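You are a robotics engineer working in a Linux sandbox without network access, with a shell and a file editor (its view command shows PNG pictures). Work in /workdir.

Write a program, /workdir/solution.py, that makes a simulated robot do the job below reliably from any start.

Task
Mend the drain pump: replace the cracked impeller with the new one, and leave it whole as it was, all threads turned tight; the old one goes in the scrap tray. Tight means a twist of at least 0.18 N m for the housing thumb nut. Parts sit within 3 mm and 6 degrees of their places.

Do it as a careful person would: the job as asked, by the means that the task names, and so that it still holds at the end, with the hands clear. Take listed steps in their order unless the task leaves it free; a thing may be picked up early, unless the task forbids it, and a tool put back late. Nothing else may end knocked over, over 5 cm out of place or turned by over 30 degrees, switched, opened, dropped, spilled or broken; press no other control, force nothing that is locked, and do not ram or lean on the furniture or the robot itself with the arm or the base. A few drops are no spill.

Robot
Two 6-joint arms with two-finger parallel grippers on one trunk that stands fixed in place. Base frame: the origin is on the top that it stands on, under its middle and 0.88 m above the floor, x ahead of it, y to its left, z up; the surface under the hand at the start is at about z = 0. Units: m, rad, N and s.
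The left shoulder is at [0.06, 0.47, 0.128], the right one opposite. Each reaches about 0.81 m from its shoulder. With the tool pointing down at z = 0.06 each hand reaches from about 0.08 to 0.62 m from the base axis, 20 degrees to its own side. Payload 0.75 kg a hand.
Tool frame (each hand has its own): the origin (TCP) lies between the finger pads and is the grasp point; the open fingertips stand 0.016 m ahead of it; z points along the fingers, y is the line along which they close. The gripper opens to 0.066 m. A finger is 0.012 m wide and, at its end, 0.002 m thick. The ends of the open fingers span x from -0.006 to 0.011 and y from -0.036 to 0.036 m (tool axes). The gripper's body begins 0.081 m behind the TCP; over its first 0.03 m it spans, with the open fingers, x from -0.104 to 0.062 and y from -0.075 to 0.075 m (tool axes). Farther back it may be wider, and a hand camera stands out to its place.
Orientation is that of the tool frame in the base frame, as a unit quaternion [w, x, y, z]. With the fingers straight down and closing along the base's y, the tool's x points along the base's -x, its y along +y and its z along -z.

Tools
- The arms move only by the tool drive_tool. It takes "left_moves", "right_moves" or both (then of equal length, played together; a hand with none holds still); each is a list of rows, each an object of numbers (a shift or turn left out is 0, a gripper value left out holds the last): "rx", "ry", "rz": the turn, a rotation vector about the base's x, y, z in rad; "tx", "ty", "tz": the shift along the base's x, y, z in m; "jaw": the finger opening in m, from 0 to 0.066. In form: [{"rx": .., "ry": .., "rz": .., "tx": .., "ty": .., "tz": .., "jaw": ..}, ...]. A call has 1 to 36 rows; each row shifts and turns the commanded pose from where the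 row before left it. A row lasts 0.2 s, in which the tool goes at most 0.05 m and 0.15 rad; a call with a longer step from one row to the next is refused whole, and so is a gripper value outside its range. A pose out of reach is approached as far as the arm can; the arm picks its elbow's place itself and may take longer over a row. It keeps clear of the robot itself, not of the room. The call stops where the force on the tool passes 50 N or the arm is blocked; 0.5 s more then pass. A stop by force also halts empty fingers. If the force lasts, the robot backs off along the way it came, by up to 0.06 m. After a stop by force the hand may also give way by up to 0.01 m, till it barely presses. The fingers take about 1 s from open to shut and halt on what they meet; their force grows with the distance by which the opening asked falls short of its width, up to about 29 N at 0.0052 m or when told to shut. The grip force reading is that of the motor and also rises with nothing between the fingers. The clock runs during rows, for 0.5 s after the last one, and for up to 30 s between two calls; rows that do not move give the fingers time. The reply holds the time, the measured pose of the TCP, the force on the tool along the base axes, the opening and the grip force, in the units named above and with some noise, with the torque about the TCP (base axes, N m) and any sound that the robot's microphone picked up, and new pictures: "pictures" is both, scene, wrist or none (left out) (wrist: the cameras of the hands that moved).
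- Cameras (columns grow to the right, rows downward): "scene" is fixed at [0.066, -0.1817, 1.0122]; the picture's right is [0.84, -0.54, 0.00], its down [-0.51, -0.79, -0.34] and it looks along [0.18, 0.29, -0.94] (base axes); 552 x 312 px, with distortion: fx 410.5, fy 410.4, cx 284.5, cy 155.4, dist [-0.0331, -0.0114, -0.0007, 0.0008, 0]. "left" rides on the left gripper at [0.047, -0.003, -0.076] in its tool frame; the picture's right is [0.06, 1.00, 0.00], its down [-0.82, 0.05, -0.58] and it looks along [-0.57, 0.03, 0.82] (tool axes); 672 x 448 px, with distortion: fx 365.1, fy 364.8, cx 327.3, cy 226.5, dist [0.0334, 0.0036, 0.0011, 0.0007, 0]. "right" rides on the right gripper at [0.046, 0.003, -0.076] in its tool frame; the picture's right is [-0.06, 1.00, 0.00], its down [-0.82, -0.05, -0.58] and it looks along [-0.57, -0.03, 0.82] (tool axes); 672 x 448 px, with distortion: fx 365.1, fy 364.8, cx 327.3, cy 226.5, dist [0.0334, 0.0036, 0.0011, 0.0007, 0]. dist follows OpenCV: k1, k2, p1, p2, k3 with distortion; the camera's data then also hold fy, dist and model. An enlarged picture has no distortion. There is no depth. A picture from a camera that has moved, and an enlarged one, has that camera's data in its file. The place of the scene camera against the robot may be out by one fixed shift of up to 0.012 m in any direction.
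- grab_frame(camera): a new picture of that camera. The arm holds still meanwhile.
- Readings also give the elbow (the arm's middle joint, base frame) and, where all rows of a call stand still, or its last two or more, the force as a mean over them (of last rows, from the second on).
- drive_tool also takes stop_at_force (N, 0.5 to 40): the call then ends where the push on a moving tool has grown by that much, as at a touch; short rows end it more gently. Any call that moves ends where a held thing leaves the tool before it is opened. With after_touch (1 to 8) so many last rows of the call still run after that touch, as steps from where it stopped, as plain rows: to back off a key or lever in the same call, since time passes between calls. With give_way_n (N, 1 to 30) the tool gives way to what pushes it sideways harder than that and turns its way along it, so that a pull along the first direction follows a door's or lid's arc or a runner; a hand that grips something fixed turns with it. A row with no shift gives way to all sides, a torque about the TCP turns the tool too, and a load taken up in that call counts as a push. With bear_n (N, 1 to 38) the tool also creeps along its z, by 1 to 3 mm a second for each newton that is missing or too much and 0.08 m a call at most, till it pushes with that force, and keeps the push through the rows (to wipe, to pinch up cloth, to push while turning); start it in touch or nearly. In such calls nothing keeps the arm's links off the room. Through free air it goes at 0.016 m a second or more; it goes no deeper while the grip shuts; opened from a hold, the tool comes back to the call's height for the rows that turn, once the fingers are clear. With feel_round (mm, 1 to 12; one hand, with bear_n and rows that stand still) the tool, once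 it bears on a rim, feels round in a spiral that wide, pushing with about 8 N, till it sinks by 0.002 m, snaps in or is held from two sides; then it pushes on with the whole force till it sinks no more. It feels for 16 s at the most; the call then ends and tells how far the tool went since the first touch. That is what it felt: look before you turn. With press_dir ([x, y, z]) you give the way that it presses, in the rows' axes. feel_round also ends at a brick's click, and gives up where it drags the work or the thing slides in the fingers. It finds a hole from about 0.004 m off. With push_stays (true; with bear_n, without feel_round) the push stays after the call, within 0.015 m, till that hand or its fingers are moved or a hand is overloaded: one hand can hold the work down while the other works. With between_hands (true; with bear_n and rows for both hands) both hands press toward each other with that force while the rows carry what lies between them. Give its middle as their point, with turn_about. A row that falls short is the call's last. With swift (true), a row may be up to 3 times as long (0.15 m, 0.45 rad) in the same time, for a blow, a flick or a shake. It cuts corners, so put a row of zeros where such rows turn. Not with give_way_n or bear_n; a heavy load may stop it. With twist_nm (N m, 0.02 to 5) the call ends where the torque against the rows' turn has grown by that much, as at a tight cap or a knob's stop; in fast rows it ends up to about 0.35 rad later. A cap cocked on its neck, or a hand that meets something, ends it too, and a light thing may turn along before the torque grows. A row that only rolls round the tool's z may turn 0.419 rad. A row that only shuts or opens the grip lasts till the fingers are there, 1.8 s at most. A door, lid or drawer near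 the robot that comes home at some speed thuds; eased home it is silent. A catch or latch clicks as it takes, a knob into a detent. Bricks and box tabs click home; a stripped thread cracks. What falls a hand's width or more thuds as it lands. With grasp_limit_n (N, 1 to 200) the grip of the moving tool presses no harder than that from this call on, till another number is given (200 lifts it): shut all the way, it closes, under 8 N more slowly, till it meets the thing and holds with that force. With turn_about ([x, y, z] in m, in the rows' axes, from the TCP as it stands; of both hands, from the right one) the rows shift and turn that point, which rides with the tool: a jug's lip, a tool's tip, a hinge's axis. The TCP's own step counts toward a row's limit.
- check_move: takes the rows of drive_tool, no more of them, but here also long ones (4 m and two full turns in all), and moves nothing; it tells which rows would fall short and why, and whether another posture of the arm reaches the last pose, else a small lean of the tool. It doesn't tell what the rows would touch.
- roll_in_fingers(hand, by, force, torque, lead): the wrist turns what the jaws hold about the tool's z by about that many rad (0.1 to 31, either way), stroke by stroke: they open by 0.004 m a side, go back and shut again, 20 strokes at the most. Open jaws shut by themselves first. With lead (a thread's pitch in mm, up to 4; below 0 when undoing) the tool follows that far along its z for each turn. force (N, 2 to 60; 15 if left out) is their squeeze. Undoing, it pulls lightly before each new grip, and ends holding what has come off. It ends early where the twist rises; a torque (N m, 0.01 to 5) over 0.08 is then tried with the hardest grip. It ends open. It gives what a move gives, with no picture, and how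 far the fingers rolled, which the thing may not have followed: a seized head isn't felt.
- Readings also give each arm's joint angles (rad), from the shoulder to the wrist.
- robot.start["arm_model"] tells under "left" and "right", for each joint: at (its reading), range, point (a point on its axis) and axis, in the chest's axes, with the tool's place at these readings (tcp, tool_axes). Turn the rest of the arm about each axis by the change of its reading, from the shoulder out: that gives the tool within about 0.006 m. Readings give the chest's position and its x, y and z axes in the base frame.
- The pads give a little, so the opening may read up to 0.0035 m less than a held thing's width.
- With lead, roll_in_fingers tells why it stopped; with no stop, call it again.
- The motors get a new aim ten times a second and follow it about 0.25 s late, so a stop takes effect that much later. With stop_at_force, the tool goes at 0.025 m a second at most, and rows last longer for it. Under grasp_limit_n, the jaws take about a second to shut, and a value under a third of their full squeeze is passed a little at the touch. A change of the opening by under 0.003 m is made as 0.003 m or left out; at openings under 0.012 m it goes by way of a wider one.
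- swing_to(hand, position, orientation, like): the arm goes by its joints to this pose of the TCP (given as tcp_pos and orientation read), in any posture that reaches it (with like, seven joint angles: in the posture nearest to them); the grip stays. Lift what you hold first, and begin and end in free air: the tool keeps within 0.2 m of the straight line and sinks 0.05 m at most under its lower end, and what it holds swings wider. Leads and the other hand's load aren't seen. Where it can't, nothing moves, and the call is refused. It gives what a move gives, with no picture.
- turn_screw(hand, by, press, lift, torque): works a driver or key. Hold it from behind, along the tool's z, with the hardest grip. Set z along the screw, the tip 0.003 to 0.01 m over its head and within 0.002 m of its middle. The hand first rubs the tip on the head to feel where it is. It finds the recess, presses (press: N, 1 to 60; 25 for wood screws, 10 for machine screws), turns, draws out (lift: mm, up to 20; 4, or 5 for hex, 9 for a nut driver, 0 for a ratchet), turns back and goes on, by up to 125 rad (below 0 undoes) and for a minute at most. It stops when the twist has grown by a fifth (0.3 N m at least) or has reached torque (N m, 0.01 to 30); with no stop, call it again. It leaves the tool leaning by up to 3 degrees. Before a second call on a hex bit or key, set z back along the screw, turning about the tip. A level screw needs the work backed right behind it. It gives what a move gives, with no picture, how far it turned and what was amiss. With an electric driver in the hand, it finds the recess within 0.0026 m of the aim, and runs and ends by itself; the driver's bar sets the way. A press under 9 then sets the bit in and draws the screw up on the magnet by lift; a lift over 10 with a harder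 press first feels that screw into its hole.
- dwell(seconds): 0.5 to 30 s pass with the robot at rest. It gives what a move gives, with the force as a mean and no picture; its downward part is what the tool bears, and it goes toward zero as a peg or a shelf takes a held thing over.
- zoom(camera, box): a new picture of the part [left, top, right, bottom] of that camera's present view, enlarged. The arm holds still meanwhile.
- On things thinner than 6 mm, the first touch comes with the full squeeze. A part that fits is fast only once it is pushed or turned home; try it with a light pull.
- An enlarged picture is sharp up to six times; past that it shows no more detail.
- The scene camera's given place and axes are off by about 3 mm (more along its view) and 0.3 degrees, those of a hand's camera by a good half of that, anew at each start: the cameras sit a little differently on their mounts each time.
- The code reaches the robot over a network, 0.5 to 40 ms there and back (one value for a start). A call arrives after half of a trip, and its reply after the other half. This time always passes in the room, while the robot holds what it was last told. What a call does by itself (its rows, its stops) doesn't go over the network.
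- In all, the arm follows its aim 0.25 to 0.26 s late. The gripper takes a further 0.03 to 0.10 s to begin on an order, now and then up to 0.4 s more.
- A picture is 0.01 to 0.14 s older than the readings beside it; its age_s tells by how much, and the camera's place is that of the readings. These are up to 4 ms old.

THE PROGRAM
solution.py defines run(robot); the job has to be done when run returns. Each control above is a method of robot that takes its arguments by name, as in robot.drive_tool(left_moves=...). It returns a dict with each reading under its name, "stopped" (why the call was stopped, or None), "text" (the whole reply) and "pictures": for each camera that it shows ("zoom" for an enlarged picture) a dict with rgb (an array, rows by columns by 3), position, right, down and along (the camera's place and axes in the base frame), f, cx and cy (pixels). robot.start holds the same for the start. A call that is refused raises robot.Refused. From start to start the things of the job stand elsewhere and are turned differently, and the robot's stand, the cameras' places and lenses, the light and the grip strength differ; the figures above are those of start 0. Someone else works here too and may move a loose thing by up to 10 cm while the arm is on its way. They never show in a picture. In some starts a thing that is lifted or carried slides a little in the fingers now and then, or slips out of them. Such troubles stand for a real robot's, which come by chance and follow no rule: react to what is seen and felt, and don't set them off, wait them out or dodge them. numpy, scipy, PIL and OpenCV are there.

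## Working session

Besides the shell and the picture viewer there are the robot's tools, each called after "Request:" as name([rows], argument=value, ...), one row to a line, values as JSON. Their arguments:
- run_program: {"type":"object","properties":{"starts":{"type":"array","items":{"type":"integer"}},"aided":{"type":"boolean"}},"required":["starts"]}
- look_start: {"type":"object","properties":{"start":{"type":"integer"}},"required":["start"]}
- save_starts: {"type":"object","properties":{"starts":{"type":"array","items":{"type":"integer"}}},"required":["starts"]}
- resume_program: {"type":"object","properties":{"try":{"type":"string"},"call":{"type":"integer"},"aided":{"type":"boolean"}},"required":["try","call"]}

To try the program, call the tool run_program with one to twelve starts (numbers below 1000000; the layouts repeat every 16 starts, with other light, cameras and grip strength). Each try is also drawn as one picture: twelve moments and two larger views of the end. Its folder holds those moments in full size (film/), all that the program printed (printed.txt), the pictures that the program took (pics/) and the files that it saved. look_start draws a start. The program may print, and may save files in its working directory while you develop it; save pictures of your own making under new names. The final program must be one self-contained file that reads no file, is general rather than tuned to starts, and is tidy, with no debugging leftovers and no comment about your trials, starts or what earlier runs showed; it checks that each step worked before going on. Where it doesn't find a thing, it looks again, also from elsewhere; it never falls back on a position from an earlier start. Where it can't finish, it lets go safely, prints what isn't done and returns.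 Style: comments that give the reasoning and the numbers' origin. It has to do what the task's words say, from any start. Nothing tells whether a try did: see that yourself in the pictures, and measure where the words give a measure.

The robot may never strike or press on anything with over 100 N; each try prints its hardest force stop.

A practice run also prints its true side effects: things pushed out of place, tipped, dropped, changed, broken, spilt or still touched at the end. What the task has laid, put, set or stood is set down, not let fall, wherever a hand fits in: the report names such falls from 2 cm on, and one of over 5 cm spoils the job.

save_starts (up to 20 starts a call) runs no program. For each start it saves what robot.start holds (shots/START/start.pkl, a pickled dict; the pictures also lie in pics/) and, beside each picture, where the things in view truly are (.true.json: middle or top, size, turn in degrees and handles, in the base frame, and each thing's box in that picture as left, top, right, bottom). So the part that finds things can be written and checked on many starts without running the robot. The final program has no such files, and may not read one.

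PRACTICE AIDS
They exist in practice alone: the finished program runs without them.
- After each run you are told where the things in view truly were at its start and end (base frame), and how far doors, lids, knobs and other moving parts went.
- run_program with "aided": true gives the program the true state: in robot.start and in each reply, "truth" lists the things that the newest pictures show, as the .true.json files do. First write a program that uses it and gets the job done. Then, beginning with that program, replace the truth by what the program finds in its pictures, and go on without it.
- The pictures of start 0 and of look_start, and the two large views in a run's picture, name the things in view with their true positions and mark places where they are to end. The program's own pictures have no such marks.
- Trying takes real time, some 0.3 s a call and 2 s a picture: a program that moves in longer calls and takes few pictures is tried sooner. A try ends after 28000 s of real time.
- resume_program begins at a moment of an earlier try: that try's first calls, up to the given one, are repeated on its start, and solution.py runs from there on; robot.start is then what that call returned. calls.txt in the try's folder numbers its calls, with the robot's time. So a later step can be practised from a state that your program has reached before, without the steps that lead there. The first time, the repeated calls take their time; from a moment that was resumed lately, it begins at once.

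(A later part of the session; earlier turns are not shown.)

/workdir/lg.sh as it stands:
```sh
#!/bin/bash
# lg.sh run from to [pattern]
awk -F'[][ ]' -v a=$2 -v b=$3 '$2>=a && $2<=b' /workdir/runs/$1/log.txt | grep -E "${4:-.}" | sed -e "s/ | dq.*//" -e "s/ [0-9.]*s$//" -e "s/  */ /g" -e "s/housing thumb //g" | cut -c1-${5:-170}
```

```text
truly, at the start (base frame, m): pump housing middle [0.231, 0.069, 0.12], turned -87.0 degrees; new impeller middle [0.28, 0.191, 0.019], turned -46.0 degrees; housing thumb nut middle [0.248, 0.117, 0.103], turned -87.0 degrees; housing thumb nut middle [0.253, 0.023, 0.103], turned -87.0 degrees; cracked impeller middle [0.251, 0.07, 0.108], turned -87.0 degrees; drainer scrap top [0.274, -0.089, 0.011], turned -87.0 degrees; large coin middle [0.484, -0.431, 0.54], turned -67.0 degrees; coin dish middle [0.508, -0.46, 0.541], turned -74.0 degrees; drain pump motor middle [0.251, 0.07, 0.059], turned -87.0 degrees; large coin middle [0.52, -0.424, 0.54], turned -140.0 degrees; ticket printer switch middle [0.506, -0.489, 0.073], turned to 40.0 degrees (shut 0.0, open 40.0); wash card middle [0.277, -0.519, -0.004], turned -172.0 degrees; print key middle [0.546, -0.445, 0.094], slid to -0.0 (shut 0.0, open 0.003); order card middle [0.462, 0.061, 0.537], turned -177.0 degrees; wash card middle [0.407, -0.503, -0.004], turned -95.0 degrees; drain pump work board middle [0.338, 0.035, 0.001], turned -87.0 degrees
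truly, at the end (base frame, m): pump housing middle [0.226, 0.074, 0.12], turned -90.0 degrees; housing thumb nut middle [0.246, 0.121, 0.103], turned 2.0 degrees; housing thumb nut middle [0.246, 0.027, 0.103], turned 129.0 degrees; cracked impeller middle [0.28, -0.092, 0.023], turned -80.0 degrees; drainer scrap top [0.275, -0.089, 0.011], turned -87.0 degrees; wash card middle [0.277, -0.519, -0.004], turned -172.0 degrees; wash card middle [0.407, -0.503, -0.004], turned -95.0 degrees; ticket printer switch middle [0.506, -0.489, 0.073], turned to 40.0 degrees (shut 0.0, open 40.0); print key middle [0.546, -0.445, 0.094], slid to -0.0 (shut 0.0, open 0.003); scrap tray middle [0.275, -0.089, 0.02], turned -87.0 degrees; sealer time dial middle [0.517, 0.555, 0.022], turned to -0.0 degrees (shut 0.0, open 180.0); token counter switch middle [0.515, -0.199, 0.024], turned to -0.0 degrees (shut 0.0, open 40.0); drain pump motor middle [0.246, 0.074, 0.059], turned -90.0 degrees; large coin middle [0.484, -0.431, 0.54], turned -67.0 degrees; ticket printer lid middle [0.621, -0.441, 0.096], turned to -0.0 degrees (shut 0.0, open 100.0); drain pump leaflet middle [0.598, 0.219, 0.128], turned -87.0 degrees
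truly, parts that move: ticket printer switch turns from 0 (shut) to 40 (open) degrees: 40 at the start, 40 to 40 on the way, 40 at the end; print key slides from 0 (shut) to 3 (open) mm: -0 at the start, -0 to -0 on the way, -0 at the end; token counter switch turns from 0 (shut) to 40 (open) degrees: -0 at the start, -0 to -0 on the way, -0 at the end; ticket printer lid turns from 0 (shut) to 100 (open) degrees: -0 at the start, -0 to -0 on the way, -0 at the end; counter zero key slides from 0 (shut) to 3 (open) mm: -0 at the start, -0 to -0 on the way, -0 at the end; sealer time dial turns from 0 (shut) to 180 (open) degrees: -0 at the start, -0 to -0 on the way, -0 at the end; token counter weighing pan slides from -2 (shut) to 24 (open) mm: 0 at the start, 0 to 0 on the way, 0 at the end
Setback: the left thumb nut slipped out.
Setback: the left thumb nut slipped out.
Setback: the housing slipped out.
Setback: the left thumb nut slipped out.
The left thumb nut is down to -0.2 mm and took 0.34 N m.
The right thumb nut is down to 0.9 mm and took 0.41 N m.
The pump is mended.

start 84: the program ran to its end; ended at 1800 s after 1292 calls; force stops 0; side effects: none; picture: runs/041_start84/film.png
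truly, at the start (base frame, m): pump housing middle [0.196, 0.082, 0.118], turned -90.0 degrees; new impeller middle [0.326, 0.091, 0.016], turned -139.0 degrees; housing thumb nut middle [0.216, 0.128, 0.101], turned -90.0 degrees; housing thumb nut middle [0.216, 0.034, 0.101], turned -90.0 degrees; drainer scrap top [0.23, -0.079, 0.009], turned -90.0 degrees; scrap tray middle [0.23, -0.079, 0.017], turned -90.0 degrees; drain pump motor middle [0.216, 0.081, 0.057], turned -90.0 degrees; drain pump work board middle [0.301, 0.041, -0.001], turned -90.0 degrees; drain pump leaflet middle [0.572, 0.209, 0.125], turned -90.0 degrees; counter zero key middle [0.471, -0.169, 0.026], slid to -0.0 (shut 0.0, open 0.003); token counter weighing pan middle [0.549, -0.151, 0.078], slid to 0.0 (shut -0.002, open 0.024); token counter switch middle [0.464, -0.203, 0.022], turned to -0.0 degrees (shut 0.0, open 40.0); folded tea towel middle [0.514, -0.231, 0.541], turned -90.0 degrees; sealer time dial middle [0.511, 0.549, 0.02], turned to 120.0 degrees (shut 0.0, open 180.0)
truly, at the end (base frame, m): pump housing middle [0.196, 0.082, 0.118], turned -91.0 degrees; housing thumb nut middle [0.217, 0.129, 0.101], turned -139.0 degrees; housing thumb nut middle [0.215, 0.035, 0.101], turned -147.0 degrees; cracked impeller middle [0.229, -0.079, 0.02], turned -81.0 degrees; drainer scrap top [0.23, -0.079, 0.009], turned -90.0 degrees; ticket printer switch middle [0.436, -0.492, 0.07], turned to 40.0 degrees (shut 0.0, open 40.0); print key middle [0.479, -0.451, 0.091], slid to -0.0 (shut 0.0, open 0.003); wash card middle [0.337, -0.5, -0.007], turned -98.0 degrees; wash card middle [0.207, -0.509, -0.007], turned -175.0 degrees; ticket printer lid middle [0.554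, -0.451, 0.094], turned to -0.0 degrees (shut 0.0, open 100.0); ticket roll middle [0.555, -0.451, 0.056], turned 90.0 degrees; token counter switch middle [0.464, -0.203, 0.022], turned to -0.0 degrees (shut 0.0, open 40.0); sealer time dial middle [0.511, 0.549, 0.02], turned to 120.0 degrees (shut 0.0, open 180.0); counter zero key middle [0.471, -0.169, 0.026], slid to -0.0 (shut 0.0, open 0.003); drain pump motor middle [0.216, 0.082, 0.057], turned -91.0 degrees; drain pump leaflet middle [0.572, 0.209, 0.125], turned -90.0 degrees
truly, parts that move: counter zero key slides from 0 (shut) to 3 (open) mm: -0 at the start, -0 to -0 on the way, -0 at the end; token counter weighing pan slides from -2 (shut) to 24 (open) mm: 0 at the start, 0 to 0 on the way, 0 at the end; token counter switch turns from 0 (shut) to 40 (open) degrees: -0 at the start, -0 to -0 on the way, -0 at the end; sealer time dial turns from 0 (shut) to 180 (open) degrees: 120 at the start, 120 to 120 on the way, 120 at the end; ticket printer lid turns from 0 (shut) to 100 (open) degrees: -0 at the start, -0 to -0 on the way, -0 at the end; ticket printer switch turns from 0 (shut) to 40 (open) degrees: 40 at the start, 40 to 40 on the way, 40 at the end; print key slides from 0 (shut) to 3 (open) mm: -0 at the start, -0 to -0 on the way, -0 at the end; sealer arm turns from 0 (shut) to 20 (open) degrees: -0 at the start, -0 to -0 on the way, -0 at the end
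Setback: the right thumb nut slipped out.
Setback: the housing slipped out.
The left thumb nut is down to 0.3 mm and took 0.31 N m.
The right thumb nut is down to 0.6 mm and took 0.29 N m.
The pump is mended.

start 85: the program ran to its end; ended at 1913 s after 1399 calls; force stops 0; side effects: none; picture: runs/041_start85/film.png
truly, at the start (base frame, m): pump housing middle [0.255, 0.011, 0.118], turned -92.0 degrees; new impeller middle [0.414, 0.139, 0.016], turned 135.0 degrees; housing thumb nut middle [0.277, 0.057, 0.101], turned -92.0 degrees; housing thumb nut middle [0.274, -0.037, 0.101], turned -92.0 degrees; cracked impeller middle [0.275, 0.01, 0.105], turned -92.0 degrees; drainer scrap top [0.285, -0.15, 0.009], turned -92.0 degrees; drain pump motor middle [0.275, 0.01, 0.057], turned -92.0 degrees; scrap tray middle [0.285, -0.15, 0.017], turned -92.0 degrees; drain pump work board middle [0.359, -0.032, -0.001], turned -92.0 degrees; order card middle [0.484, -0.016, 0.534], turned 178.0 degrees; sponge middle [0.489, -0.147, 0.549]; bag of socks middle [0.595, 0.153, 0.542]; drain pump leaflet middle [0.638, 0.122, 0.125], turned -93.0 degrees; counter zero key middle [0.524, -0.246, 0.026], slid to -0.0 (shut 0.0, open 0.003); clothes peg jaw middle [0.591, 0.01, 0.541], turned to -0.0 degrees (shut 0.0, open 16.0); clothes peg middle [0.598, 0.006, 0.541], turned -95.0 degrees
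truly, at the end (base frame, m): pump housing middle [0.255, 0.011, 0.118], turned -92.0 degrees; housing thumb nut middle [0.276, 0.057, 0.101], turned -118.0 degrees; housing thumb nut middle [0.273, -0.037, 0.101], turned -158.0 degrees; cracked impeller middle [0.284, -0.15, 0.02], turned -121.0 degrees; drainer scrap top [0.285, -0.15, 0.009], turned -92.0 degrees; wash card middle [0.251, -0.579, -0.007], turned -177.0 degrees; scrap tray middle [0.285, -0.15, 0.017], turned -92.0 degrees; print key middle [0.525, -0.528, 0.091], slid to -0.0 (shut 0.0, open 0.003); ticket printer switch middle [0.482, -0.569, 0.07], turned to 40.0 degrees (shut 0.0, open 40.0); wash card middle [0.382, -0.573, -0.007], turned -100.0 degrees; token counter switch middle [0.516, -0.281, 0.022], turned to -0.0 degrees (shut 0.0, open 40.0); counter zero key middle [0.524, -0.246, 0.026], slid to -0.0 (shut 0.0, open 0.003); large coin middle [0.478, -0.477, 0.538], turned -79.0 degrees; weighing tray middle [0.291, 0.67, -0.001], turned -92.0 degrees; large coin middle [0.476, -0.511, 0.538], turned -85.0 degrees; ticket printer lid middle [0.6, -0.53, 0.094], turned to -0.0 degrees (shut 0.0, open 100.0)
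truly, parts that move: counter zero key slides from 0 (shut) to 3 (open) mm: -0 at the start, -0 to -0 on the way, -0 at the end; clothes peg jaw turns from 0 (shut) to 16 (open) degrees: -0 at the start, -0 to -0 on the way, -0 at the end; ticket printer switch turns from 0 (shut) to 40 (open) degrees: 40 at the start, 40 to 40 on the way, 40 at the end; print key slides from 0 (shut) to 3 (open) mm: -0 at the start, -0 to -0 on the way, -0 at the end; token counter switch turns from 0 (shut) to 40 (open) degrees: -0 at the start, -0 to -0 on the way, -0 at the end; ticket printer lid turns from 0 (shut) to 100 (open) degrees: -0 at the start, -0 to -0 on the way, -0 at the end; sealer time dial turns from 0 (shut) to 180 (open) degrees: 60 at the start, 60 to 60 on the way, 60 at the end; token counter weighing pan slides from -2 (shut) to 24 (open) mm: 0 at the start, 0 to 0 on the way, 0 at the end
Setback: the housing slipped out.
The left thumb nut is down to 0.8 mm and took 0.33 N m.
Setback: the right thumb nut slipped out.
The right thumb nut is down to 0.1 mm and took 0.32 N m.
The pump is mended.

start 86: the program ran to its end; ended at 2065 s after 1528 calls; force stops 0; side effects: none; picture: runs/041_start86/film.png
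truly, at the start (base frame, m): pump housing middle [0.253, 0.039, 0.118], turned -87.0 degrees; new impeller middle [0.425, 0.195, 0.017], turned -103.0 degrees; housing thumb nut middle [0.271, 0.087, 0.101], turned -87.0 degrees; housing thumb nut middle [0.275, -0.007, 0.101], turned -87.0 degrees; cracked impeller middle [0.273, 0.04, 0.106], turned -87.0 degrees; drainer scrap top [0.296, -0.119, 0.009], turned -87.0 degrees; drain pump motor middle [0.273, 0.04, 0.057], turned -87.0 degrees; scrap tray middle [0.296, -0.119, 0.018], turned -87.0 degrees; drain pump work board middle [0.36, 0.005, -0.001], turned -87.0 degrees; order card middle [0.484, 0.031, 0.535], turned -177.0 degrees; counter zero key middle [0.542, -0.194, 0.026], slid to -0.0 (shut 0.0, open 0.003); bag of socks middle [0.58, 0.209, 0.542]; token counter switch middle [0.537, -0.23, 0.022], turned to -0.0 degrees (shut 0.0, open 40.0); token counter weighing pan middle [0.619, -0.172, 0.078], slid to 0.0 (shut -0.002, open 0.024); drain pump leaflet middle [0.623, 0.216, 0.126], turned -85.0 degrees
truly, at the end (base frame, m): pump housing middle [0.252, 0.039, 0.118], turned -87.0 degrees; new impeller middle [0.273, 0.04, 0.106], turned -147.0 degrees; housing thumb nut middle [0.27, 0.087, 0.101], turned -115.0 degrees; housing thumb nut middle [0.275, -0.007, 0.101], turned 45.0 degrees; cracked impeller middle [0.3, -0.118, 0.021], turned -118.0 degrees; drainer scrap top [0.296, -0.119, 0.009], turned -87.0 degrees; wash card middle [0.299, -0.549, -0.006], turned -172.0 degrees; wash card middle [0.428, -0.533, -0.006], turned -95.0 degrees; ticket printer switch middle [0.527, -0.519, 0.071], turned to 40.0 degrees (shut 0.0, open 40.0); print key middle [0.567, -0.475,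 0.092], slid to -0.0 (shut 0.0, open 0.003); scrap tray middle [0.296, -0.119, 0.018], turned -87.0 degrees; token counter switch middle [0.537, -0.23, 0.022], turned to -0.0 degrees (shut 0.0, open 40.0); counter zero key middle [0.542, -0.194, 0.026], slid to -0.0 (shut 0.0, open 0.003); ticket printer lid middle [0.642, -0.471, 0.094], turned to -0.0 degrees (shut 0.0, open 100.0); weighing tray middle [0.234, 0.699, -0.001], turned -87.0 degrees; drain pump motor middle [0.273, 0.04, 0.057], turned -87.0 degrees
truly, parts that move: counter zero key slides from 0 (shut) to 3 (open) mm: -0 at the start, -0 to -0 on the way, -0 at the end; token counter switch turns from 0 (shut) to 40 (open) degrees: -0 at the start, -0 to -0 on the way, -0 at the end; token counter weighing pan slides from -2 (shut) to 24 (open) mm: 0 at the start, 0 to 0 on the way, 0 at the end; ticket printer switch turns from 0 (shut) to 40 (open) degrees: 40 at the start, 40 to 40 on the way, 40 at the end; print key slides from 0 (shut) to 3 (open) mm: -0 at the start, -0 to -0 on the way, -0 at the end; ticket printer lid turns from 0 (shut) to 100 (open) degrees: -0 at the start, -0 to -0 on the way, -0 at the end; sealer time dial turns from 0 (shut) to 180 (open) degrees: 60 at the start, 60 to 60 on the way, 60 at the end; sealer arm turns from 0 (shut) to 20 (open) degrees: -0 at the start, -0 to -0 on the way, -0 at the end
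Setback: the new impeller slipped out.
The left thumb nut is down to 0.4 mm and took 0.32 N m.
Setback: the right thumb nut slipped out.
Setback: the hand does not get to its place.
The right thumb nut is down to 0.3 mm and took 0.32 N m.
The pump is mended.

start 87: the program ran to its end; ended at 2312 s after 1796 calls; force stops 0; side effects: none; picture: runs/041_start87/film.png
truly, at the start (base frame, m): pump housing middle [0.258, 0.001, 0.125], turned -89.0 degrees; new impeller middle [0.462, 0.13, 0.023], turned 72.0 degrees; housing thumb nut middle [0.277, 0.049, 0.108], turned -89.0 degrees; housing thumb nut middle [0.279, -0.045, 0.108], turned -89.0 degrees; cracked impeller middle [0.278, 0.002, 0.113], turned -89.0 degrees; drainer scrap top [0.297, -0.158, 0.016], turned -89.0 degrees; scrap tray middle [0.297, -0.158, 0.024], turned -89.0 degrees; drain pump motor middle [0.278, 0.002, 0.064], turned -89.0 degrees; sponge middle [0.496, -0.143, 0.556]; drain pump work board middle [0.364, -0.036, 0.006], turned -89.0 degrees; counter zero key middle [0.54, -0.24, 0.033], slid to -0.0 (shut 0.0, open 0.003); token counter switch middle [0.534, -0.276, 0.029], turned to -0.0 degrees (shut 0.0, open 40.0); token counter weighing pan middle [0.618, -0.221, 0.085], slid to 0.0 (shut -0.002, open 0.024); folded tea towel middle [0.585, -0.301, 0.548], turned -88.0 degrees; folded tea towel middle [0.585, -0.3, 0.565], turned -91.0 degrees; drain pump leaflet middle [0.63, 0.14, 0.133], turned -89.0 degrees
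truly, at the end (base frame, m): pump housing middle [0.257, 0.001, 0.125], turned -89.0 degrees; housing thumb nut middle [0.277, 0.048, 0.108], turned 61.0 degrees; housing thumb nut middle [0.278, -0.046, 0.108], turned -178.0 degrees; cracked impeller middle [0.295, -0.159, 0.027], turned -132.0 degrees; drainer scrap top [0.297, -0.158, 0.016], turned -89.0 degrees; wash card middle [0.287, -0.588, 0.001], turned -174.0 degrees; scrap tray middle [0.297, -0.158, 0.024], turned -89.0 degrees; wash card middle [0.417, -0.575, 0.001], turned -97.0 degrees; ticket printer switch middle [0.516, -0.565, 0.078], turned to 40.0 degrees (shut 0.0, open 40.0); print key middle [0.557, -0.522, 0.098], slid to -0.0 (shut 0.0, open 0.003); token counter switch middle [0.534, -0.276, 0.029], turned to -0.0 degrees (shut 0.0, open 40.0); sealer time dial middle [0.558, 0.478, 0.027], turned to 180.0 degrees (shut 0.0, open 180.0); weighing tray middle [0.258, 0.661, 0.006], turned -89.0 degrees; counter zero key middle [0.54, -0.24, 0.033], slid to -0.0 (shut 0.0, open 0.003); ticket printer lid middle [0.632, -0.52, 0.101], turned to -0.0 degrees (shut 0.0, open 100.0); token counter weighing pan middle [0.618, -0.221, 0.085], slid to 0.0 (shut -0.002, open 0.024)
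truly, parts that move: counter zero key slides from 0 (shut) to 3 (open) mm: -0 at the start, -0 to -0 on the way, -0 at the end; token counter switch turns from 0 (shut) to 40 (open) degrees: -0 at the start, -0 to -0 on the way, -0 at the end; token counter weighing pan slides from -2 (shut) to 24 (open) mm: 0 at the start, 0 to 0 on the way, 0 at the end; print key slides from 0 (shut) to 3 (open) mm: -0 at the start, -0 to -0 on the way, -0 at the end; ticket printer lid turns from 0 (shut) to 100 (open) degrees: -0 at the start, -0 to -0 on the way, -0 at the end; sealer time dial turns from 0 (shut) to 180 (open) degrees: 180 at the start, 180 to 180 on the way, 180 at the end; sealer arm turns from 0 (shut) to 20 (open) degrees: -0 at the start, -0 to -0 on the way, -0 at the end; ticket printer switch turns from 0 (shut) to 40 (open) degrees: 40 at the start, 40 to 40 on the way, 40 at the end
Setback: the left thumb nut slipped out.
Setback: the new impeller slipped out.
Setback: the new impeller slipped out.
Setback: the new impeller is not where it was.
Setback: the hand does not get to its place.
The left thumb nut is down to 0.7 mm and took 0.38 N m.
Setback: the right thumb nut slipped out.
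The right thumb nut is down to 0.0 mm and took 0.35 N m.
The pump is mended.

start 89: the program ran to its end; ended at 1929 s after 1446 calls; force stops 0; side effects: none; picture: runs/041_start89/film.png
truly, at the start (base frame, m): pump housing middle [0.233, 0.067, 0.118], turned -90.0 degrees; new impeller middle [0.269, 0.194, 0.016], turned 160.0 degrees; housing thumb nut middle [0.253, 0.114, 0.1], turned -90.0 degrees; housing thumb nut middle [0.253, 0.02, 0.1], turned -90.0 degrees; drainer scrap top [0.268, -0.093, 0.009], turned -90.0 degrees; coin dish middle [0.466, -0.473, 0.539], turned -87.0 degrees; small coin middle [0.481, -0.473, 0.538], turned -109.0 degrees; large coin middle [0.486, -0.441, 0.538], turned -153.0 degrees; small coin middle [0.485, -0.509, 0.538], turned 142.0 degrees; large coin middle [0.483, -0.408, 0.538], turned -103.0 degrees; ticket printer switch middle [0.478, -0.505, 0.07], turned to 40.0 degrees (shut 0.0, open 40.0); order card middle [0.462, 0.039, 0.534], turned -178.0 degrees; print key middle [0.52, -0.463, 0.091], slid to -0.0 (shut 0.0, open 0.003); drain pump motor middle [0.253, 0.067, 0.057], turned -90.0 degrees; wash card middle [0.248, -0.523, -0.007], turned -175.0 degrees; wash card middle [0.378, -0.513, -0.007], turned -98.0 degrees
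truly, at the end (base frame, m): pump housing middle [0.232, 0.067, 0.117], turned -90.0 degrees; housing thumb nut middle [0.253, 0.114, 0.1], turned -158.0 degrees; housing thumb nut middle [0.253, 0.02, 0.1], turned -158.0 degrees; cracked impeller middle [0.262, -0.097, 0.02], turned -68.0 degrees; drainer scrap top [0.267, -0.093, 0.009], turned -90.0 degrees; wash card middle [0.248, -0.523, -0.007], turned -175.0 degrees; ticket printer switch middle [0.478, -0.505, 0.07], turned to 40.0 degrees (shut 0.0, open 40.0); print key middle [0.52, -0.463, 0.091], slid to -0.0 (shut 0.0, open 0.003); wash card middle [0.378, -0.513, -0.007], turned -98.0 degrees; token counter switch middle [0.503, -0.216, 0.022], turned to -0.0 degrees (shut 0.0, open 40.0); scrap tray middle [0.267, -0.093, 0.017], turned -90.0 degrees; ticket printer lid middle [0.595, -0.463, 0.093], turned to -0.0 degrees (shut 0.0, open 100.0); large coin middle [0.483, -0.408, 0.538], turned -103.0 degrees; coin dish middle [0.466, -0.473, 0.539], turned -87.0 degrees; large coin middle [0.486, -0.441, 0.538], turned -153.0 degrees; ticket roll middle [0.596, -0.463, 0.056], turned 90.0 degrees
truly, parts that move: ticket printer switch turns from 0 (shut) to 40 (open) degrees: 40 at the start, 40 to 40 on the way, 40 at the end; print key slides from 0 (shut) to 3 (open) mm: -0 at the start, -0 to -0 on the way, -0 at the end; ticket printer lid turns from 0 (shut) to 100 (open) degrees: -0 at the start, -0 to -0 on the way, -0 at the end; token counter switch turns from 0 (shut) to 40 (open) degrees: -0 at the start, -0 to -0 on the way, -0 at the end; sealer time dial turns from 0 (shut) to 180 (open) degrees: 60 at the start, 60 to 60 on the way, 60 at the end; token counter weighing pan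 slides from -2 (shut) to 24 (open) mm: 0 at the start, 0 to 0 on the way, 0 at the end; counter zero key slides from 0 (shut) to 3 (open) mm: -0 at the start, -0 to -0 on the way, -0 at the end; sealer arm turns from 0 (shut) to 20 (open) degrees: -0 at the start, -0 to -0 on the way, -0 at the end
Setback: the new impeller slipped out.
Setback: the new impeller slipped out.
Setback: the new impeller slipped out.
Setback: the housing slipped out.
The left thumb nut is down to 0.1 mm and took 0.34 N m.
The right thumb nut is down to 0.5 mm and took 0.32 N m.
The pump is mended.

start 91: the program ran to its end; ended at 2022 s after 1531 calls; force stops 0; side effects: none; picture: runs/041_start91/film.png
truly, at the start (base frame, m): pump housing middle [0.236, 0.051, 0.116], turned -85.0 degrees; new impeller middle [0.323, 0.2, 0.015], turned 55.0 degrees; housing thumb nut middle [0.253, 0.1, 0.099], turned -85.0 degrees; housing thumb nut middle [0.26, 0.006, 0.099], turned -85.0 degrees; cracked impeller middle [0.257, 0.053, 0.104], turned -85.0 degrees; drainer scrap top [0.248, -0.093, 0.007], turned -2.0 degrees; scrap tray middle [0.248, -0.093, 0.016], turned -2.0 degrees; drain pump motor middle [0.257, 0.053, 0.055], turned -85.0 degrees; drain pump work board middle [0.345, 0.02, -0.003], turned -85.0 degrees; order card middle [0.468, 0.05, 0.533], turned -175.0 degrees; sponge middle [0.491, -0.082, 0.548]; drain pump leaflet middle [0.6, 0.211, 0.124], turned -85.0 degrees; counter zero key middle [0.532, -0.174, 0.024], slid to -0.0 (shut 0.0, open 0.003); token counter switch middle [0.528, -0.209, 0.021], turned to -0.0 degrees (shut 0.0, open 40.0); token counter weighing pan middle [0.609, -0.15, 0.077], slid to 0.0 (shut -0.002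, open 0.024)
truly, at the end (base frame, m): pump housing middle [0.233, 0.046, 0.116], turned -83.0 degrees; new impeller middle [0.253, 0.049, 0.104], turned 37.0 degrees; housing thumb nut middle [0.247, 0.095, 0.099], turned -91.0 degrees; housing thumb nut middle [0.259, 0.002, 0.099], turned -113.0 degrees; cracked impeller middle [0.249, -0.094, 0.019], turned 18.0 degrees; drainer scrap top [0.248, -0.093, 0.007], turned -2.0 degrees; wash card middle [0.298, -0.536, -0.008], turned -170.0 degrees; wash card middle [0.427, -0.515, -0.008], turned -93.0 degrees; ticket printer switch middle [0.526, -0.499, 0.069], turned to 40.0 degrees (shut 0.0, open 40.0); print key middle [0.565, -0.454, 0.09], slid to -0.0 (shut 0.0, open 0.003); scrap tray middle [0.248, -0.093, 0.016], turned -2.0 degrees; token counter switch middle [0.528, -0.209, 0.021], turned to -0.0 degrees (shut 0.0, open 40.0); drain pump motor middle [0.253, 0.049, 0.055], turned -83.0 degrees; counter zero key middle [0.532, -0.174, 0.024], slid to -0.0 (shut 0.0, open 0.003); ticket printer lid middle [0.64, -0.448, 0.092], turned to -0.0 degrees (shut 0.0, open 100.0); drain pump leaflet middle [0.6, 0.211, 0.124], turned -85.0 degrees
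truly, parts that move: counter zero key slides from 0 (shut) to 3 (open) mm: -0 at the start, -0 to -0 on the way, -0 at the end; token counter switch turns from 0 (shut) to 40 (open) degrees: -0 at the start, -0 to -0 on the way, -0 at the end; token counter weighing pan slides from -2 (shut) to 24 (open) mm: 0 at the start, 0 to 0 on the way, 0 at the end; ticket printer switch turns from 0 (shut) to 40 (open) degrees: 40 at the start, 40 to 40 on the way, 40 at the end; print key slides from 0 (shut) to 3 (open) mm: -0 at the start, -0 to -0 on the way, -0 at the end; ticket printer lid turns from 0 (shut) to 100 (open) degrees: -0 at the start, -0 to -0 on the way, -0 at the end; sealer time dial turns from 0 (shut) to 180 (open) degrees: 120 at the start, 120 to 120 on the way, 120 at the end; sealer arm turns from 0 (shut) to 20 (open) degrees: -0 at the start, -0 to -0 on the way, -0 at the end
Setback: the cracked impeller slipped out.
Setback: the new impeller slipped out.
Setback: the new impeller slipped out.
Setback: the new impeller slipped out.
The left thumb nut is down to 0.2 mm and took 0.32 N m.
Setback: the right thumb nut is not where it was.
Setback: a stop (stopped in row 1 (right hand): the held thing left the tool; the commanded pose is now the measured one).
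The right thumb nut is down to 0.6 mm and took 0.35 N m.
The pump is mended.

start 94: the program ran to its end; ended at 1985 s after 1526 calls; force stops 0; side effects: none; picture: runs/041_start94/film.png
truly, at the start (base frame, m): pump housing middle [0.227, 0.032, 0.121], turned -93.0 degrees; new impeller middle [0.356, -0.007, 0.02], turned 100.0 degrees; housing thumb nut middle [0.25, 0.078, 0.104], turned -93.0 degrees; housing thumb nut middle [0.244, -0.016, 0.104], turned -93.0 degrees; cracked impeller middle [0.247, 0.031, 0.109], turned -93.0 degrees; drainer scrap top [0.252, -0.13, 0.012], turned -93.0 degrees; drain pump motor middle [0.247, 0.031, 0.06], turned -93.0 degrees; scrap tray middle [0.252, -0.13, 0.021], turned -93.0 degrees; order card middle [0.455, -0.002, 0.537], turned 177.0 degrees; drain pump work board middle [0.329, -0.014, 0.002], turned -93.0 degrees; counter zero key middle [0.488, -0.232, 0.029], slid to -0.0 (shut 0.0, open 0.003); token counter switch middle [0.479, -0.267, 0.025], turned to -0.0 degrees (shut 0.0, open 40.0); token counter weighing pan middle [0.567, -0.219, 0.081], slid to 0.0 (shut -0.002, open 0.024); bag of socks middle [0.575, 0.166, 0.544]; drain pump leaflet middle [0.609, 0.139, 0.129], turned -93.0 degrees; peg tray middle [0.612, 0.013, 0.551], turned -93.0 degrees
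truly, at the end (base frame, m): pump housing middle [0.226, 0.033, 0.121], turned -93.0 degrees; housing thumb nut middle [0.25, 0.079, 0.104], turned -158.0 degrees; cracked impeller middle [0.25, -0.129, 0.024], turned -125.0 degrees; drainer scrap top [0.252, -0.129, 0.012], turned -94.0 degrees; print key middle [0.481, -0.515, 0.094], slid to -0.0 (shut 0.0, open 0.003); ticket printer switch middle [0.437, -0.554, 0.074], turned to 40.0 degrees (shut 0.0, open 40.0); wash card middle [0.337, -0.556, -0.003], turned -101.0 degrees; token counter switch middle [0.479, -0.267, 0.025], turned to -0.0 degrees (shut 0.0, open 40.0); wash card middle [0.206, -0.558, -0.003], turned -178.0 degrees; counter zero key middle [0.488, -0.232, 0.029], slid to -0.0 (shut 0.0, open 0.003); scrap tray middle [0.252, -0.129, 0.021], turned -94.0 degrees; ticket printer lid middle [0.556, -0.519, 0.097], turned to -0.0 degrees (shut 0.0, open 100.0); token counter weighing pan middle [0.567, -0.219, 0.081], slid to 0.0 (shut -0.002, open 0.024); ticket roll middle [0.557, -0.519, 0.06], turned 87.0 degrees; sealer time dial middle [0.566, 0.482, 0.023], turned to 120.0 degrees (shut 0.0, open 180.0); weighing tray middle [0.282, 0.69, 0.002], turned -93.0 degrees
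truly, parts that move: counter zero key slides from 0 (shut) to 3 (open) mm: -0 at the start, -0 to -0 on the way, -0 at the end; token counter switch turns from 0 (shut) to 40 (open) degrees: -0 at the start, -0 to -0 on the way, -0 at the end; token counter weighing pan slides from -2 (shut) to 24 (open) mm: 0 at the start, 0 to 0 on the way, 0 at the end; ticket printer lid turns from 0 (shut) to 100 (open) degrees: -0 at the start, -0 to -0 on the way, -0 at the end; sealer time dial turns from 0 (shut) to 180 (open) degrees: 120 at the start, 120 to 120 on the way, 120 at the end; print key slides from 0 (shut) to 3 (open) mm: -0 at the start, -0 to -0 on the way, -0 at the end; ticket printer switch turns from 0 (shut) to 40 (open) degrees: 40 at the start, 40 to 40 on the way, 40 at the end; sealer arm turns from 0 (shut) to 20 (open) degrees: -0 at the start, -0 to -0 on the way, -0 at the end
Setback: the right thumb nut slipped out.
Setback: the housing is not where it was.
Setback: the left thumb nut slipped out.
The left thumb nut is down to 0.4 mm and took 0.30 N m.
Setback: the right thumb nut slipped out.
Given up: the right thumb nut is nowhere to be seen. Not done: fasten the right thumb nut; check the tray for the cracked impeller

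start 95: the program ran to its end; ended at 2430 s after 1820 calls; force stops 0; side effects: none; picture: runs/041_start95/film.png
truly, at the start (base frame, m): pump housing middle [0.233, 0.13, 0.117], turned -88.0 degrees; new impeller middle [0.364, 0.206, 0.016], turned -132.0 degrees; housing thumb nut middle [0.251, 0.178, 0.1], turned -88.0 degrees; housing thumb nut middle [0.255, 0.084, 0.1], turned -88.0 degrees; drainer scrap top [0.275, -0.028, 0.008], turned -88.0 degrees; large coin middle [0.471, -0.432, 0.537], turned 130.0 degrees; large coin middle [0.48, -0.469, 0.537], turned -175.0 degrees; large coin middle [0.473, -0.396, 0.537], turned 10.0 degrees; coin dish middle [0.488, -0.398, 0.538], turned -85.0 degrees; large coin middle [0.469, -0.365, 0.537], turned -78.0 degrees; small coin middle [0.511, -0.463, 0.537], turned 179.0 degrees; small coin middle [0.507, -0.433, 0.537], turned 144.0 degrees; small coin middle [0.503, -0.397, 0.537], turned -106.0 degrees; large coin middle [0.467, -0.33, 0.537], turned -72.0 degrees; large coin middle [0.506, -0.366, 0.537], turned -150.0 degrees; large coin middle [0.501, -0.332, 0.537], turned -100.0 degrees
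truly, at the end (base frame, m): pump housing middle [0.233, 0.13, 0.117], turned -88.0 degrees; housing thumb nut middle [0.252, 0.177, 0.1], turned -54.0 degrees; housing thumb nut middle [0.255, 0.083, 0.1], turned -75.0 degrees; cracked impeller middle [0.259, -0.039, 0.02], turned -142.0 degrees; drainer scrap top [0.255, -0.041, 0.008], turned -77.0 degrees; wash card middle [0.272, -0.459, -0.007], turned -173.0 degrees; wash card middle [0.401, -0.443, -0.007], turned -96.0 degrees; ticket printer switch middle [0.501, -0.431, 0.07], turned to 40.0 degrees (shut 0.0, open 40.0); print key middle [0.541, -0.388, 0.09], slid to -0.0 (shut 0.0, open 0.003); drain pump motor middle [0.254, 0.13, 0.056], turned -88.0 degrees; large coin middle [0.469, -0.365, 0.537], turned -78.0 degrees; large coin middle [0.473, -0.396, 0.537], turned 10.0 degrees; large coin middle [0.471, -0.432, 0.537], turned 130.0 degrees; large coin middle [0.467, -0.33, 0.537], turned -72.0 degrees; coin dish middle [0.488, -0.398, 0.538], turned -85.0 degrees; large coin middle [0.48, -0.469, 0.537], turned -175.0 degrees
truly, parts that move: ticket printer switch turns from 0 (shut) to 40 (open) degrees: 40 at the start, 40 to 40 on the way, 40 at the end; print key slides from 0 (shut) to 3 (open) mm: -0 at the start, -0 to -0 on the way, -0 at the end; ticket printer lid turns from 0 (shut) to 100 (open) degrees: -0 at the start, -0 to -0 on the way, -0 at the end; counter zero key slides from 0 (shut) to 3 (open) mm: -0 at the start, -0 to -0 on the way, -0 at the end; token counter switch turns from 0 (shut) to 40 (open) degrees: -0 at the start, -0 to -0 on the way, -0 at the end; token counter weighing pan slides from -2 (shut) to 24 (open) mm: 0 at the start, 0 to 0 on the way,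 0 at the end; sealer time dial turns from 0 (shut) to 180 (open) degrees: 120 at the start, 120 to 120 on the way, 120 at the end
Setback: the left thumb nut slipped out.
Setback: the right thumb nut slipped out.
Setback: the cracked impeller slipped out.
Setback: the hand does not get to its place.
Setback: the hand does not get to its place.
Setback: the hand does not get to its place.
Setback: the hand does not get to its place.
Setback: the housing slipped out.
Setback: the housing slipped out.
The left thumb nut is down to 0.7 mm and took 0.30 N m.
The right thumb nut is down to 0.1 mm and took 0.30 N m.
The pump is mended.
```

```bash
cd /workdir && for r in 80 95; do a=$(grep -m1 "DROP cracked" runs/041_start$r/log.txt | sed 's/\[\([0-9]*\) .*/\1/'); b=$(grep -m1 "CHECKPOINT 5" runs/041_start$r/log.txt | sed 's/\[\([0-9]*\) .*/\1/'); echo == $r; ./lg.sh 041_start$r $a $b "DROP|found|plan|Setback|grip|wide" 140 | head -24; done; echo == 94; a=$(grep "DROP right" runs/041_start94/log.txt | tail -1| sed 's/\[\([0-9]*\) .*/\1/'); ./lg.sh 041_start94 $a 9999 "DROP|wide|heard" 200 | sed -e "s/('nut', \[0.25[^)]*)//" | head -14
```

```text
== 80
[445 790] ## DROP cracked impeller [ 242.7 -133.9 170.7] yaw -29.3 tilt 19.4
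[446 792] PRINT Setback: the cracked impeller slipped out.
[451 799] ## wide 119 [('new impeller', [0.435, 0.214, 0.02], -155.0, 30), ('cracked impeller', [0.296, -0.068, 0.028], 67.0, 138)]
[452 799] ## wide 120 [('new impeller', [0.435, 0.214, 0.02], -155.0, 30), ('cracked impeller', [0.296, -0.068, 0.028], 67.0, 138)]
[453 799] ## wide 121 [('new impeller', [0.435, 0.214, 0.02], -155.0, 30), ('cracked impeller', [0.296, -0.068, 0.028], 67.0, 138)]
[454 799] ## wide 122 [('new impeller', [0.435, 0.214, 0.02], -155.0, 30), ('cracked impeller', [0.296, -0.068, 0.028], 67.0, 138)]
[455 799] ## wide 123 [('new impeller', [0.435, 0.214, 0.02], -155.0, 30), ('cracked impeller', [0.296, -0.068, 0.028], 67.0, 138)]
[456 799] ## wide 124 [('new impeller', [0.435, 0.214, 0.02], -155.0, 30), ('cracked impeller', [0.296, -0.068, 0.028], 67.0, 138)]
[459 819] ## wide 125 [('new impeller', [0.435, 0.214, 0.02], -155.0, 30), ('cracked impeller', [0.296, -0.068, 0.028], 67.0, 138)]
[459 819] ## found cracked impeller [284.4 -68. 35.4] yaw 29.2 tilt 138.6 [('new impeller', [0.435, 0.214, 0.02], -155.0, 30), ('cracked imp
[467 828] ## found scrap tray [ 257.9 -100.4 13.1] yaw 0.8 tilt 1.1 [('scrap tray', [0.265, -0.103, 0.024], -90.0, 0)]
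[473 835] ## plan cracked impeller right [294. -62. 40.] yaw 30 lean 35 | [ 374. -246. 41.] yaw 60 lean 52 |
[507 866] PRINT Setback: the hand does not get to its place.
[520 880] ## found scrap tray [ 255. -102.4 12.9] yaw 0.7 tilt 1.1 [('scrap tray', [0.262, -0.105, 0.024], -90.0, 0)]
[528 890] ## plan cracked impeller right [292. -67. 45.] yaw 30 lean 20 | [ 373. -252. 42.] yaw 60 lean 52 |
[577 932] PRINT Setback: the hand does not get to its place.
[590 947] ## found scrap tray [ 257.7 -112. 13.2] yaw -0.0 tilt 1.0 [('scrap tray', [0.265, -0.115, 0.024], -90.0, 0)]
[596 954] ## plan cracked impeller right [291. -74. 45.] yaw 29 lean 20 | [ 373. -247. 42.] yaw 60 lean 52 |
[631 986] PRINT Setback: the fingers did not close on the cracked impeller.
[645 1002] ## found scrap tray [ 304.2 -158.6 13.9] yaw 30.4 tilt 0.8 [('scrap tray', [0.31, -0.162, 0.025], -60.0, 1)]
[652 1010] ## plan cracked impeller right [ 299. -104. 45.] yaw 30 lean 20 | [ 413. -277. 42.] yaw 60 lean 52 |
[659 1017] PRINT Setback: the cracked impeller is not where it was.
[668 1028] ## wide 186 [('new impeller', [0.435, 0.214, 0.02], -155.0, 30), ('cracked impeller', [0.283, -0.139, 0.029], 171.0, 139)]
[669 1028] ## wide 187 [('new impeller', [0.435, 0.214, 0.02], -155.0, 30), ('cracked impeller', [0.283, -0.139, 0.029], 171.0, 139)]
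== 95
[382 732] ## DROP cracked impeller [273.7 -3.4 161.7] yaw 31.7 tilt 18.0
[383 734] PRINT Setback: the cracked impeller slipped out.
[388 740] ## wide 117 [('new impeller', [0.364, 0.206, 0.016], -132.0, 0), ('cracked impeller', [0.255, 0.004, 0.021], -40.0, 139)]
[389 740] ## wide 118 [('new impeller', [0.364, 0.206, 0.016], -132.0, 0), ('cracked impeller', [0.255, 0.004, 0.021], -40.0, 139)]
[390 740] ## wide 119 [('new impeller', [0.364, 0.206, 0.016], -132.0, 0), ('cracked impeller', [0.255, 0.004, 0.021], -40.0, 139)]
[391 740] ## wide 120 [('new impeller', [0.364, 0.206, 0.016], -132.0, 0), ('cracked impeller', [0.255, 0.004, 0.021], -40.0, 139)]
[392 740] ## wide 121 [('new impeller', [0.364, 0.206, 0.016], -132.0, 0), ('cracked impeller', [0.255, 0.004, 0.021], -40.0, 139)]
[393 740] ## wide 122 [('new impeller', [0.364, 0.206, 0.016], -132.0, 0), ('cracked impeller', [0.255, 0.004, 0.021], -40.0, 139)]
[396 762] ## wide 123 [('new impeller', [0.364, 0.206, 0.016], -132.0, 0), ('cracked impeller', [0.255, 0.004, 0.021], -40.0, 139)]
[396 762] ## found cracked impeller [257.1 15.6 25. ] yaw -76.7 tilt 138.3 [('new impeller', [0.364, 0.206, 0.016], -132.0, 0), ('cracked im
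[404 771] ## found scrap tray [277. -24.6 1.7] yaw 3.6 tilt 1.7 [('scrap tray', [0.275, -0.028, 0.017], -88.0, 0)]
[410 780] ## plan cracked impeller left [258. 12. 34.] yaw -76 lean 10 | [442. 264. 31.] yaw -77 lean 52 |
[476 843] PRINT Setback: the hand does not get to its place.
[489 859] ## found scrap tray [288.5 -47.6 -2.9] yaw 4.7 tilt 3.1 [('scrap tray', [0.283, -0.049, 0.017], -87.0, 0)]
[501 876] ## plan cracked impeller right [266. -13. 31.] yaw -75 lean 20 | [ 389. -172. 32.] yaw 63 lean 52 |
[543 915] PRINT Setback: the hand does not get to its place.
[557 933] ## found scrap tray [264.5 -35.1 2.4] yaw 12.2 tilt 0.5 [('scrap tray', [0.263, -0.042, 0.017], -78.0, 0)]
[565 944] ## plan cracked impeller left [245. -1. 37.] yaw -72 lean 10 | [442. 264. 31.] yaw -77 lean 52 |
[645 1021] PRINT Setback: the hand does not get to its place.
[660 1042] ## found scrap tray [279.6 -66.2 -4.9] yaw 15.4 tilt 4.4 [('scrap tray', [0.273, -0.072, 0.017], -74.0, 0)]
[666 1048] ## plan cracked impeller right [249. -40. 31.] yaw -71 lean 20 | [ 399. -172. 32.] yaw 63 lean 52 |
[732 1113] PRINT Setback: the hand does not get to its place.
[745 1130] ## found scrap tray [282.3 -38.1 -7.4] yaw 8.2 tilt 3.9 [('scrap tray', [0.275, -0.047, 0.017], -82.0, 0)]
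[753 1139] ## plan cracked impeller right [258. -12. 32.] yaw -74 lean 35 | [ 374. -171. 30.] yaw 63 lean 52 |
== 94
[1250 1692] ## DROP right thumb nut [238.3 -22.4 143.2] yaw 16.2 tilt 0.1
[1256 1698] ## wide 311 [, ('nut', [0.057, 0.334, 0.009], -92.0, 90)]
[1263 1709] ## wide 312 [, ('nut', [0.057, 0.334, 0.009], -92.0, 90)]
[1264 1709] ## wide 313 [, ('nut', [0.057, 0.334, 0.009], -92.0, 90)]
[1265 1709] ## wide 314 [, ('nut', [0.057, 0.334, 0.009], -92.0, 90)]
[1266 1709] ## wide 315 [, ('nut', [0.057, 0.334, 0.009], -92.0, 90)]
[1267 1709] ## wide 316 [, ('nut', [0.057, 0.334, 0.009], -92.0, 90)]
[1268 1709] ## wide 317 [, ('nut', [0.057, 0.334, 0.009], -92.0, 90)]
[1269 1709] ## wide 318 [, ('nut', [0.057, 0.334, 0.009], -92.0, 90)]
[1270 1709] ## wide 319 [, ('nut', [0.057, 0.334, 0.009], -92.0, 90)]
[1271 1709] ## wide 320 [, ('nut', [0.057, 0.334, 0.009], -92.0, 90)]
[1276 1726] ## wide 321 [, ('nut', [0.057, 0.334, 0.009], -92.0, 90)]
[1277 1726] ## wide 322 [, ('nut', [0.057, 0.334, 0.009], -92.0, 90)]
[1278 1726] ## wide 323 [, ('nut', [0.057, 0.334, 0.009], -92.0, 90)]
```

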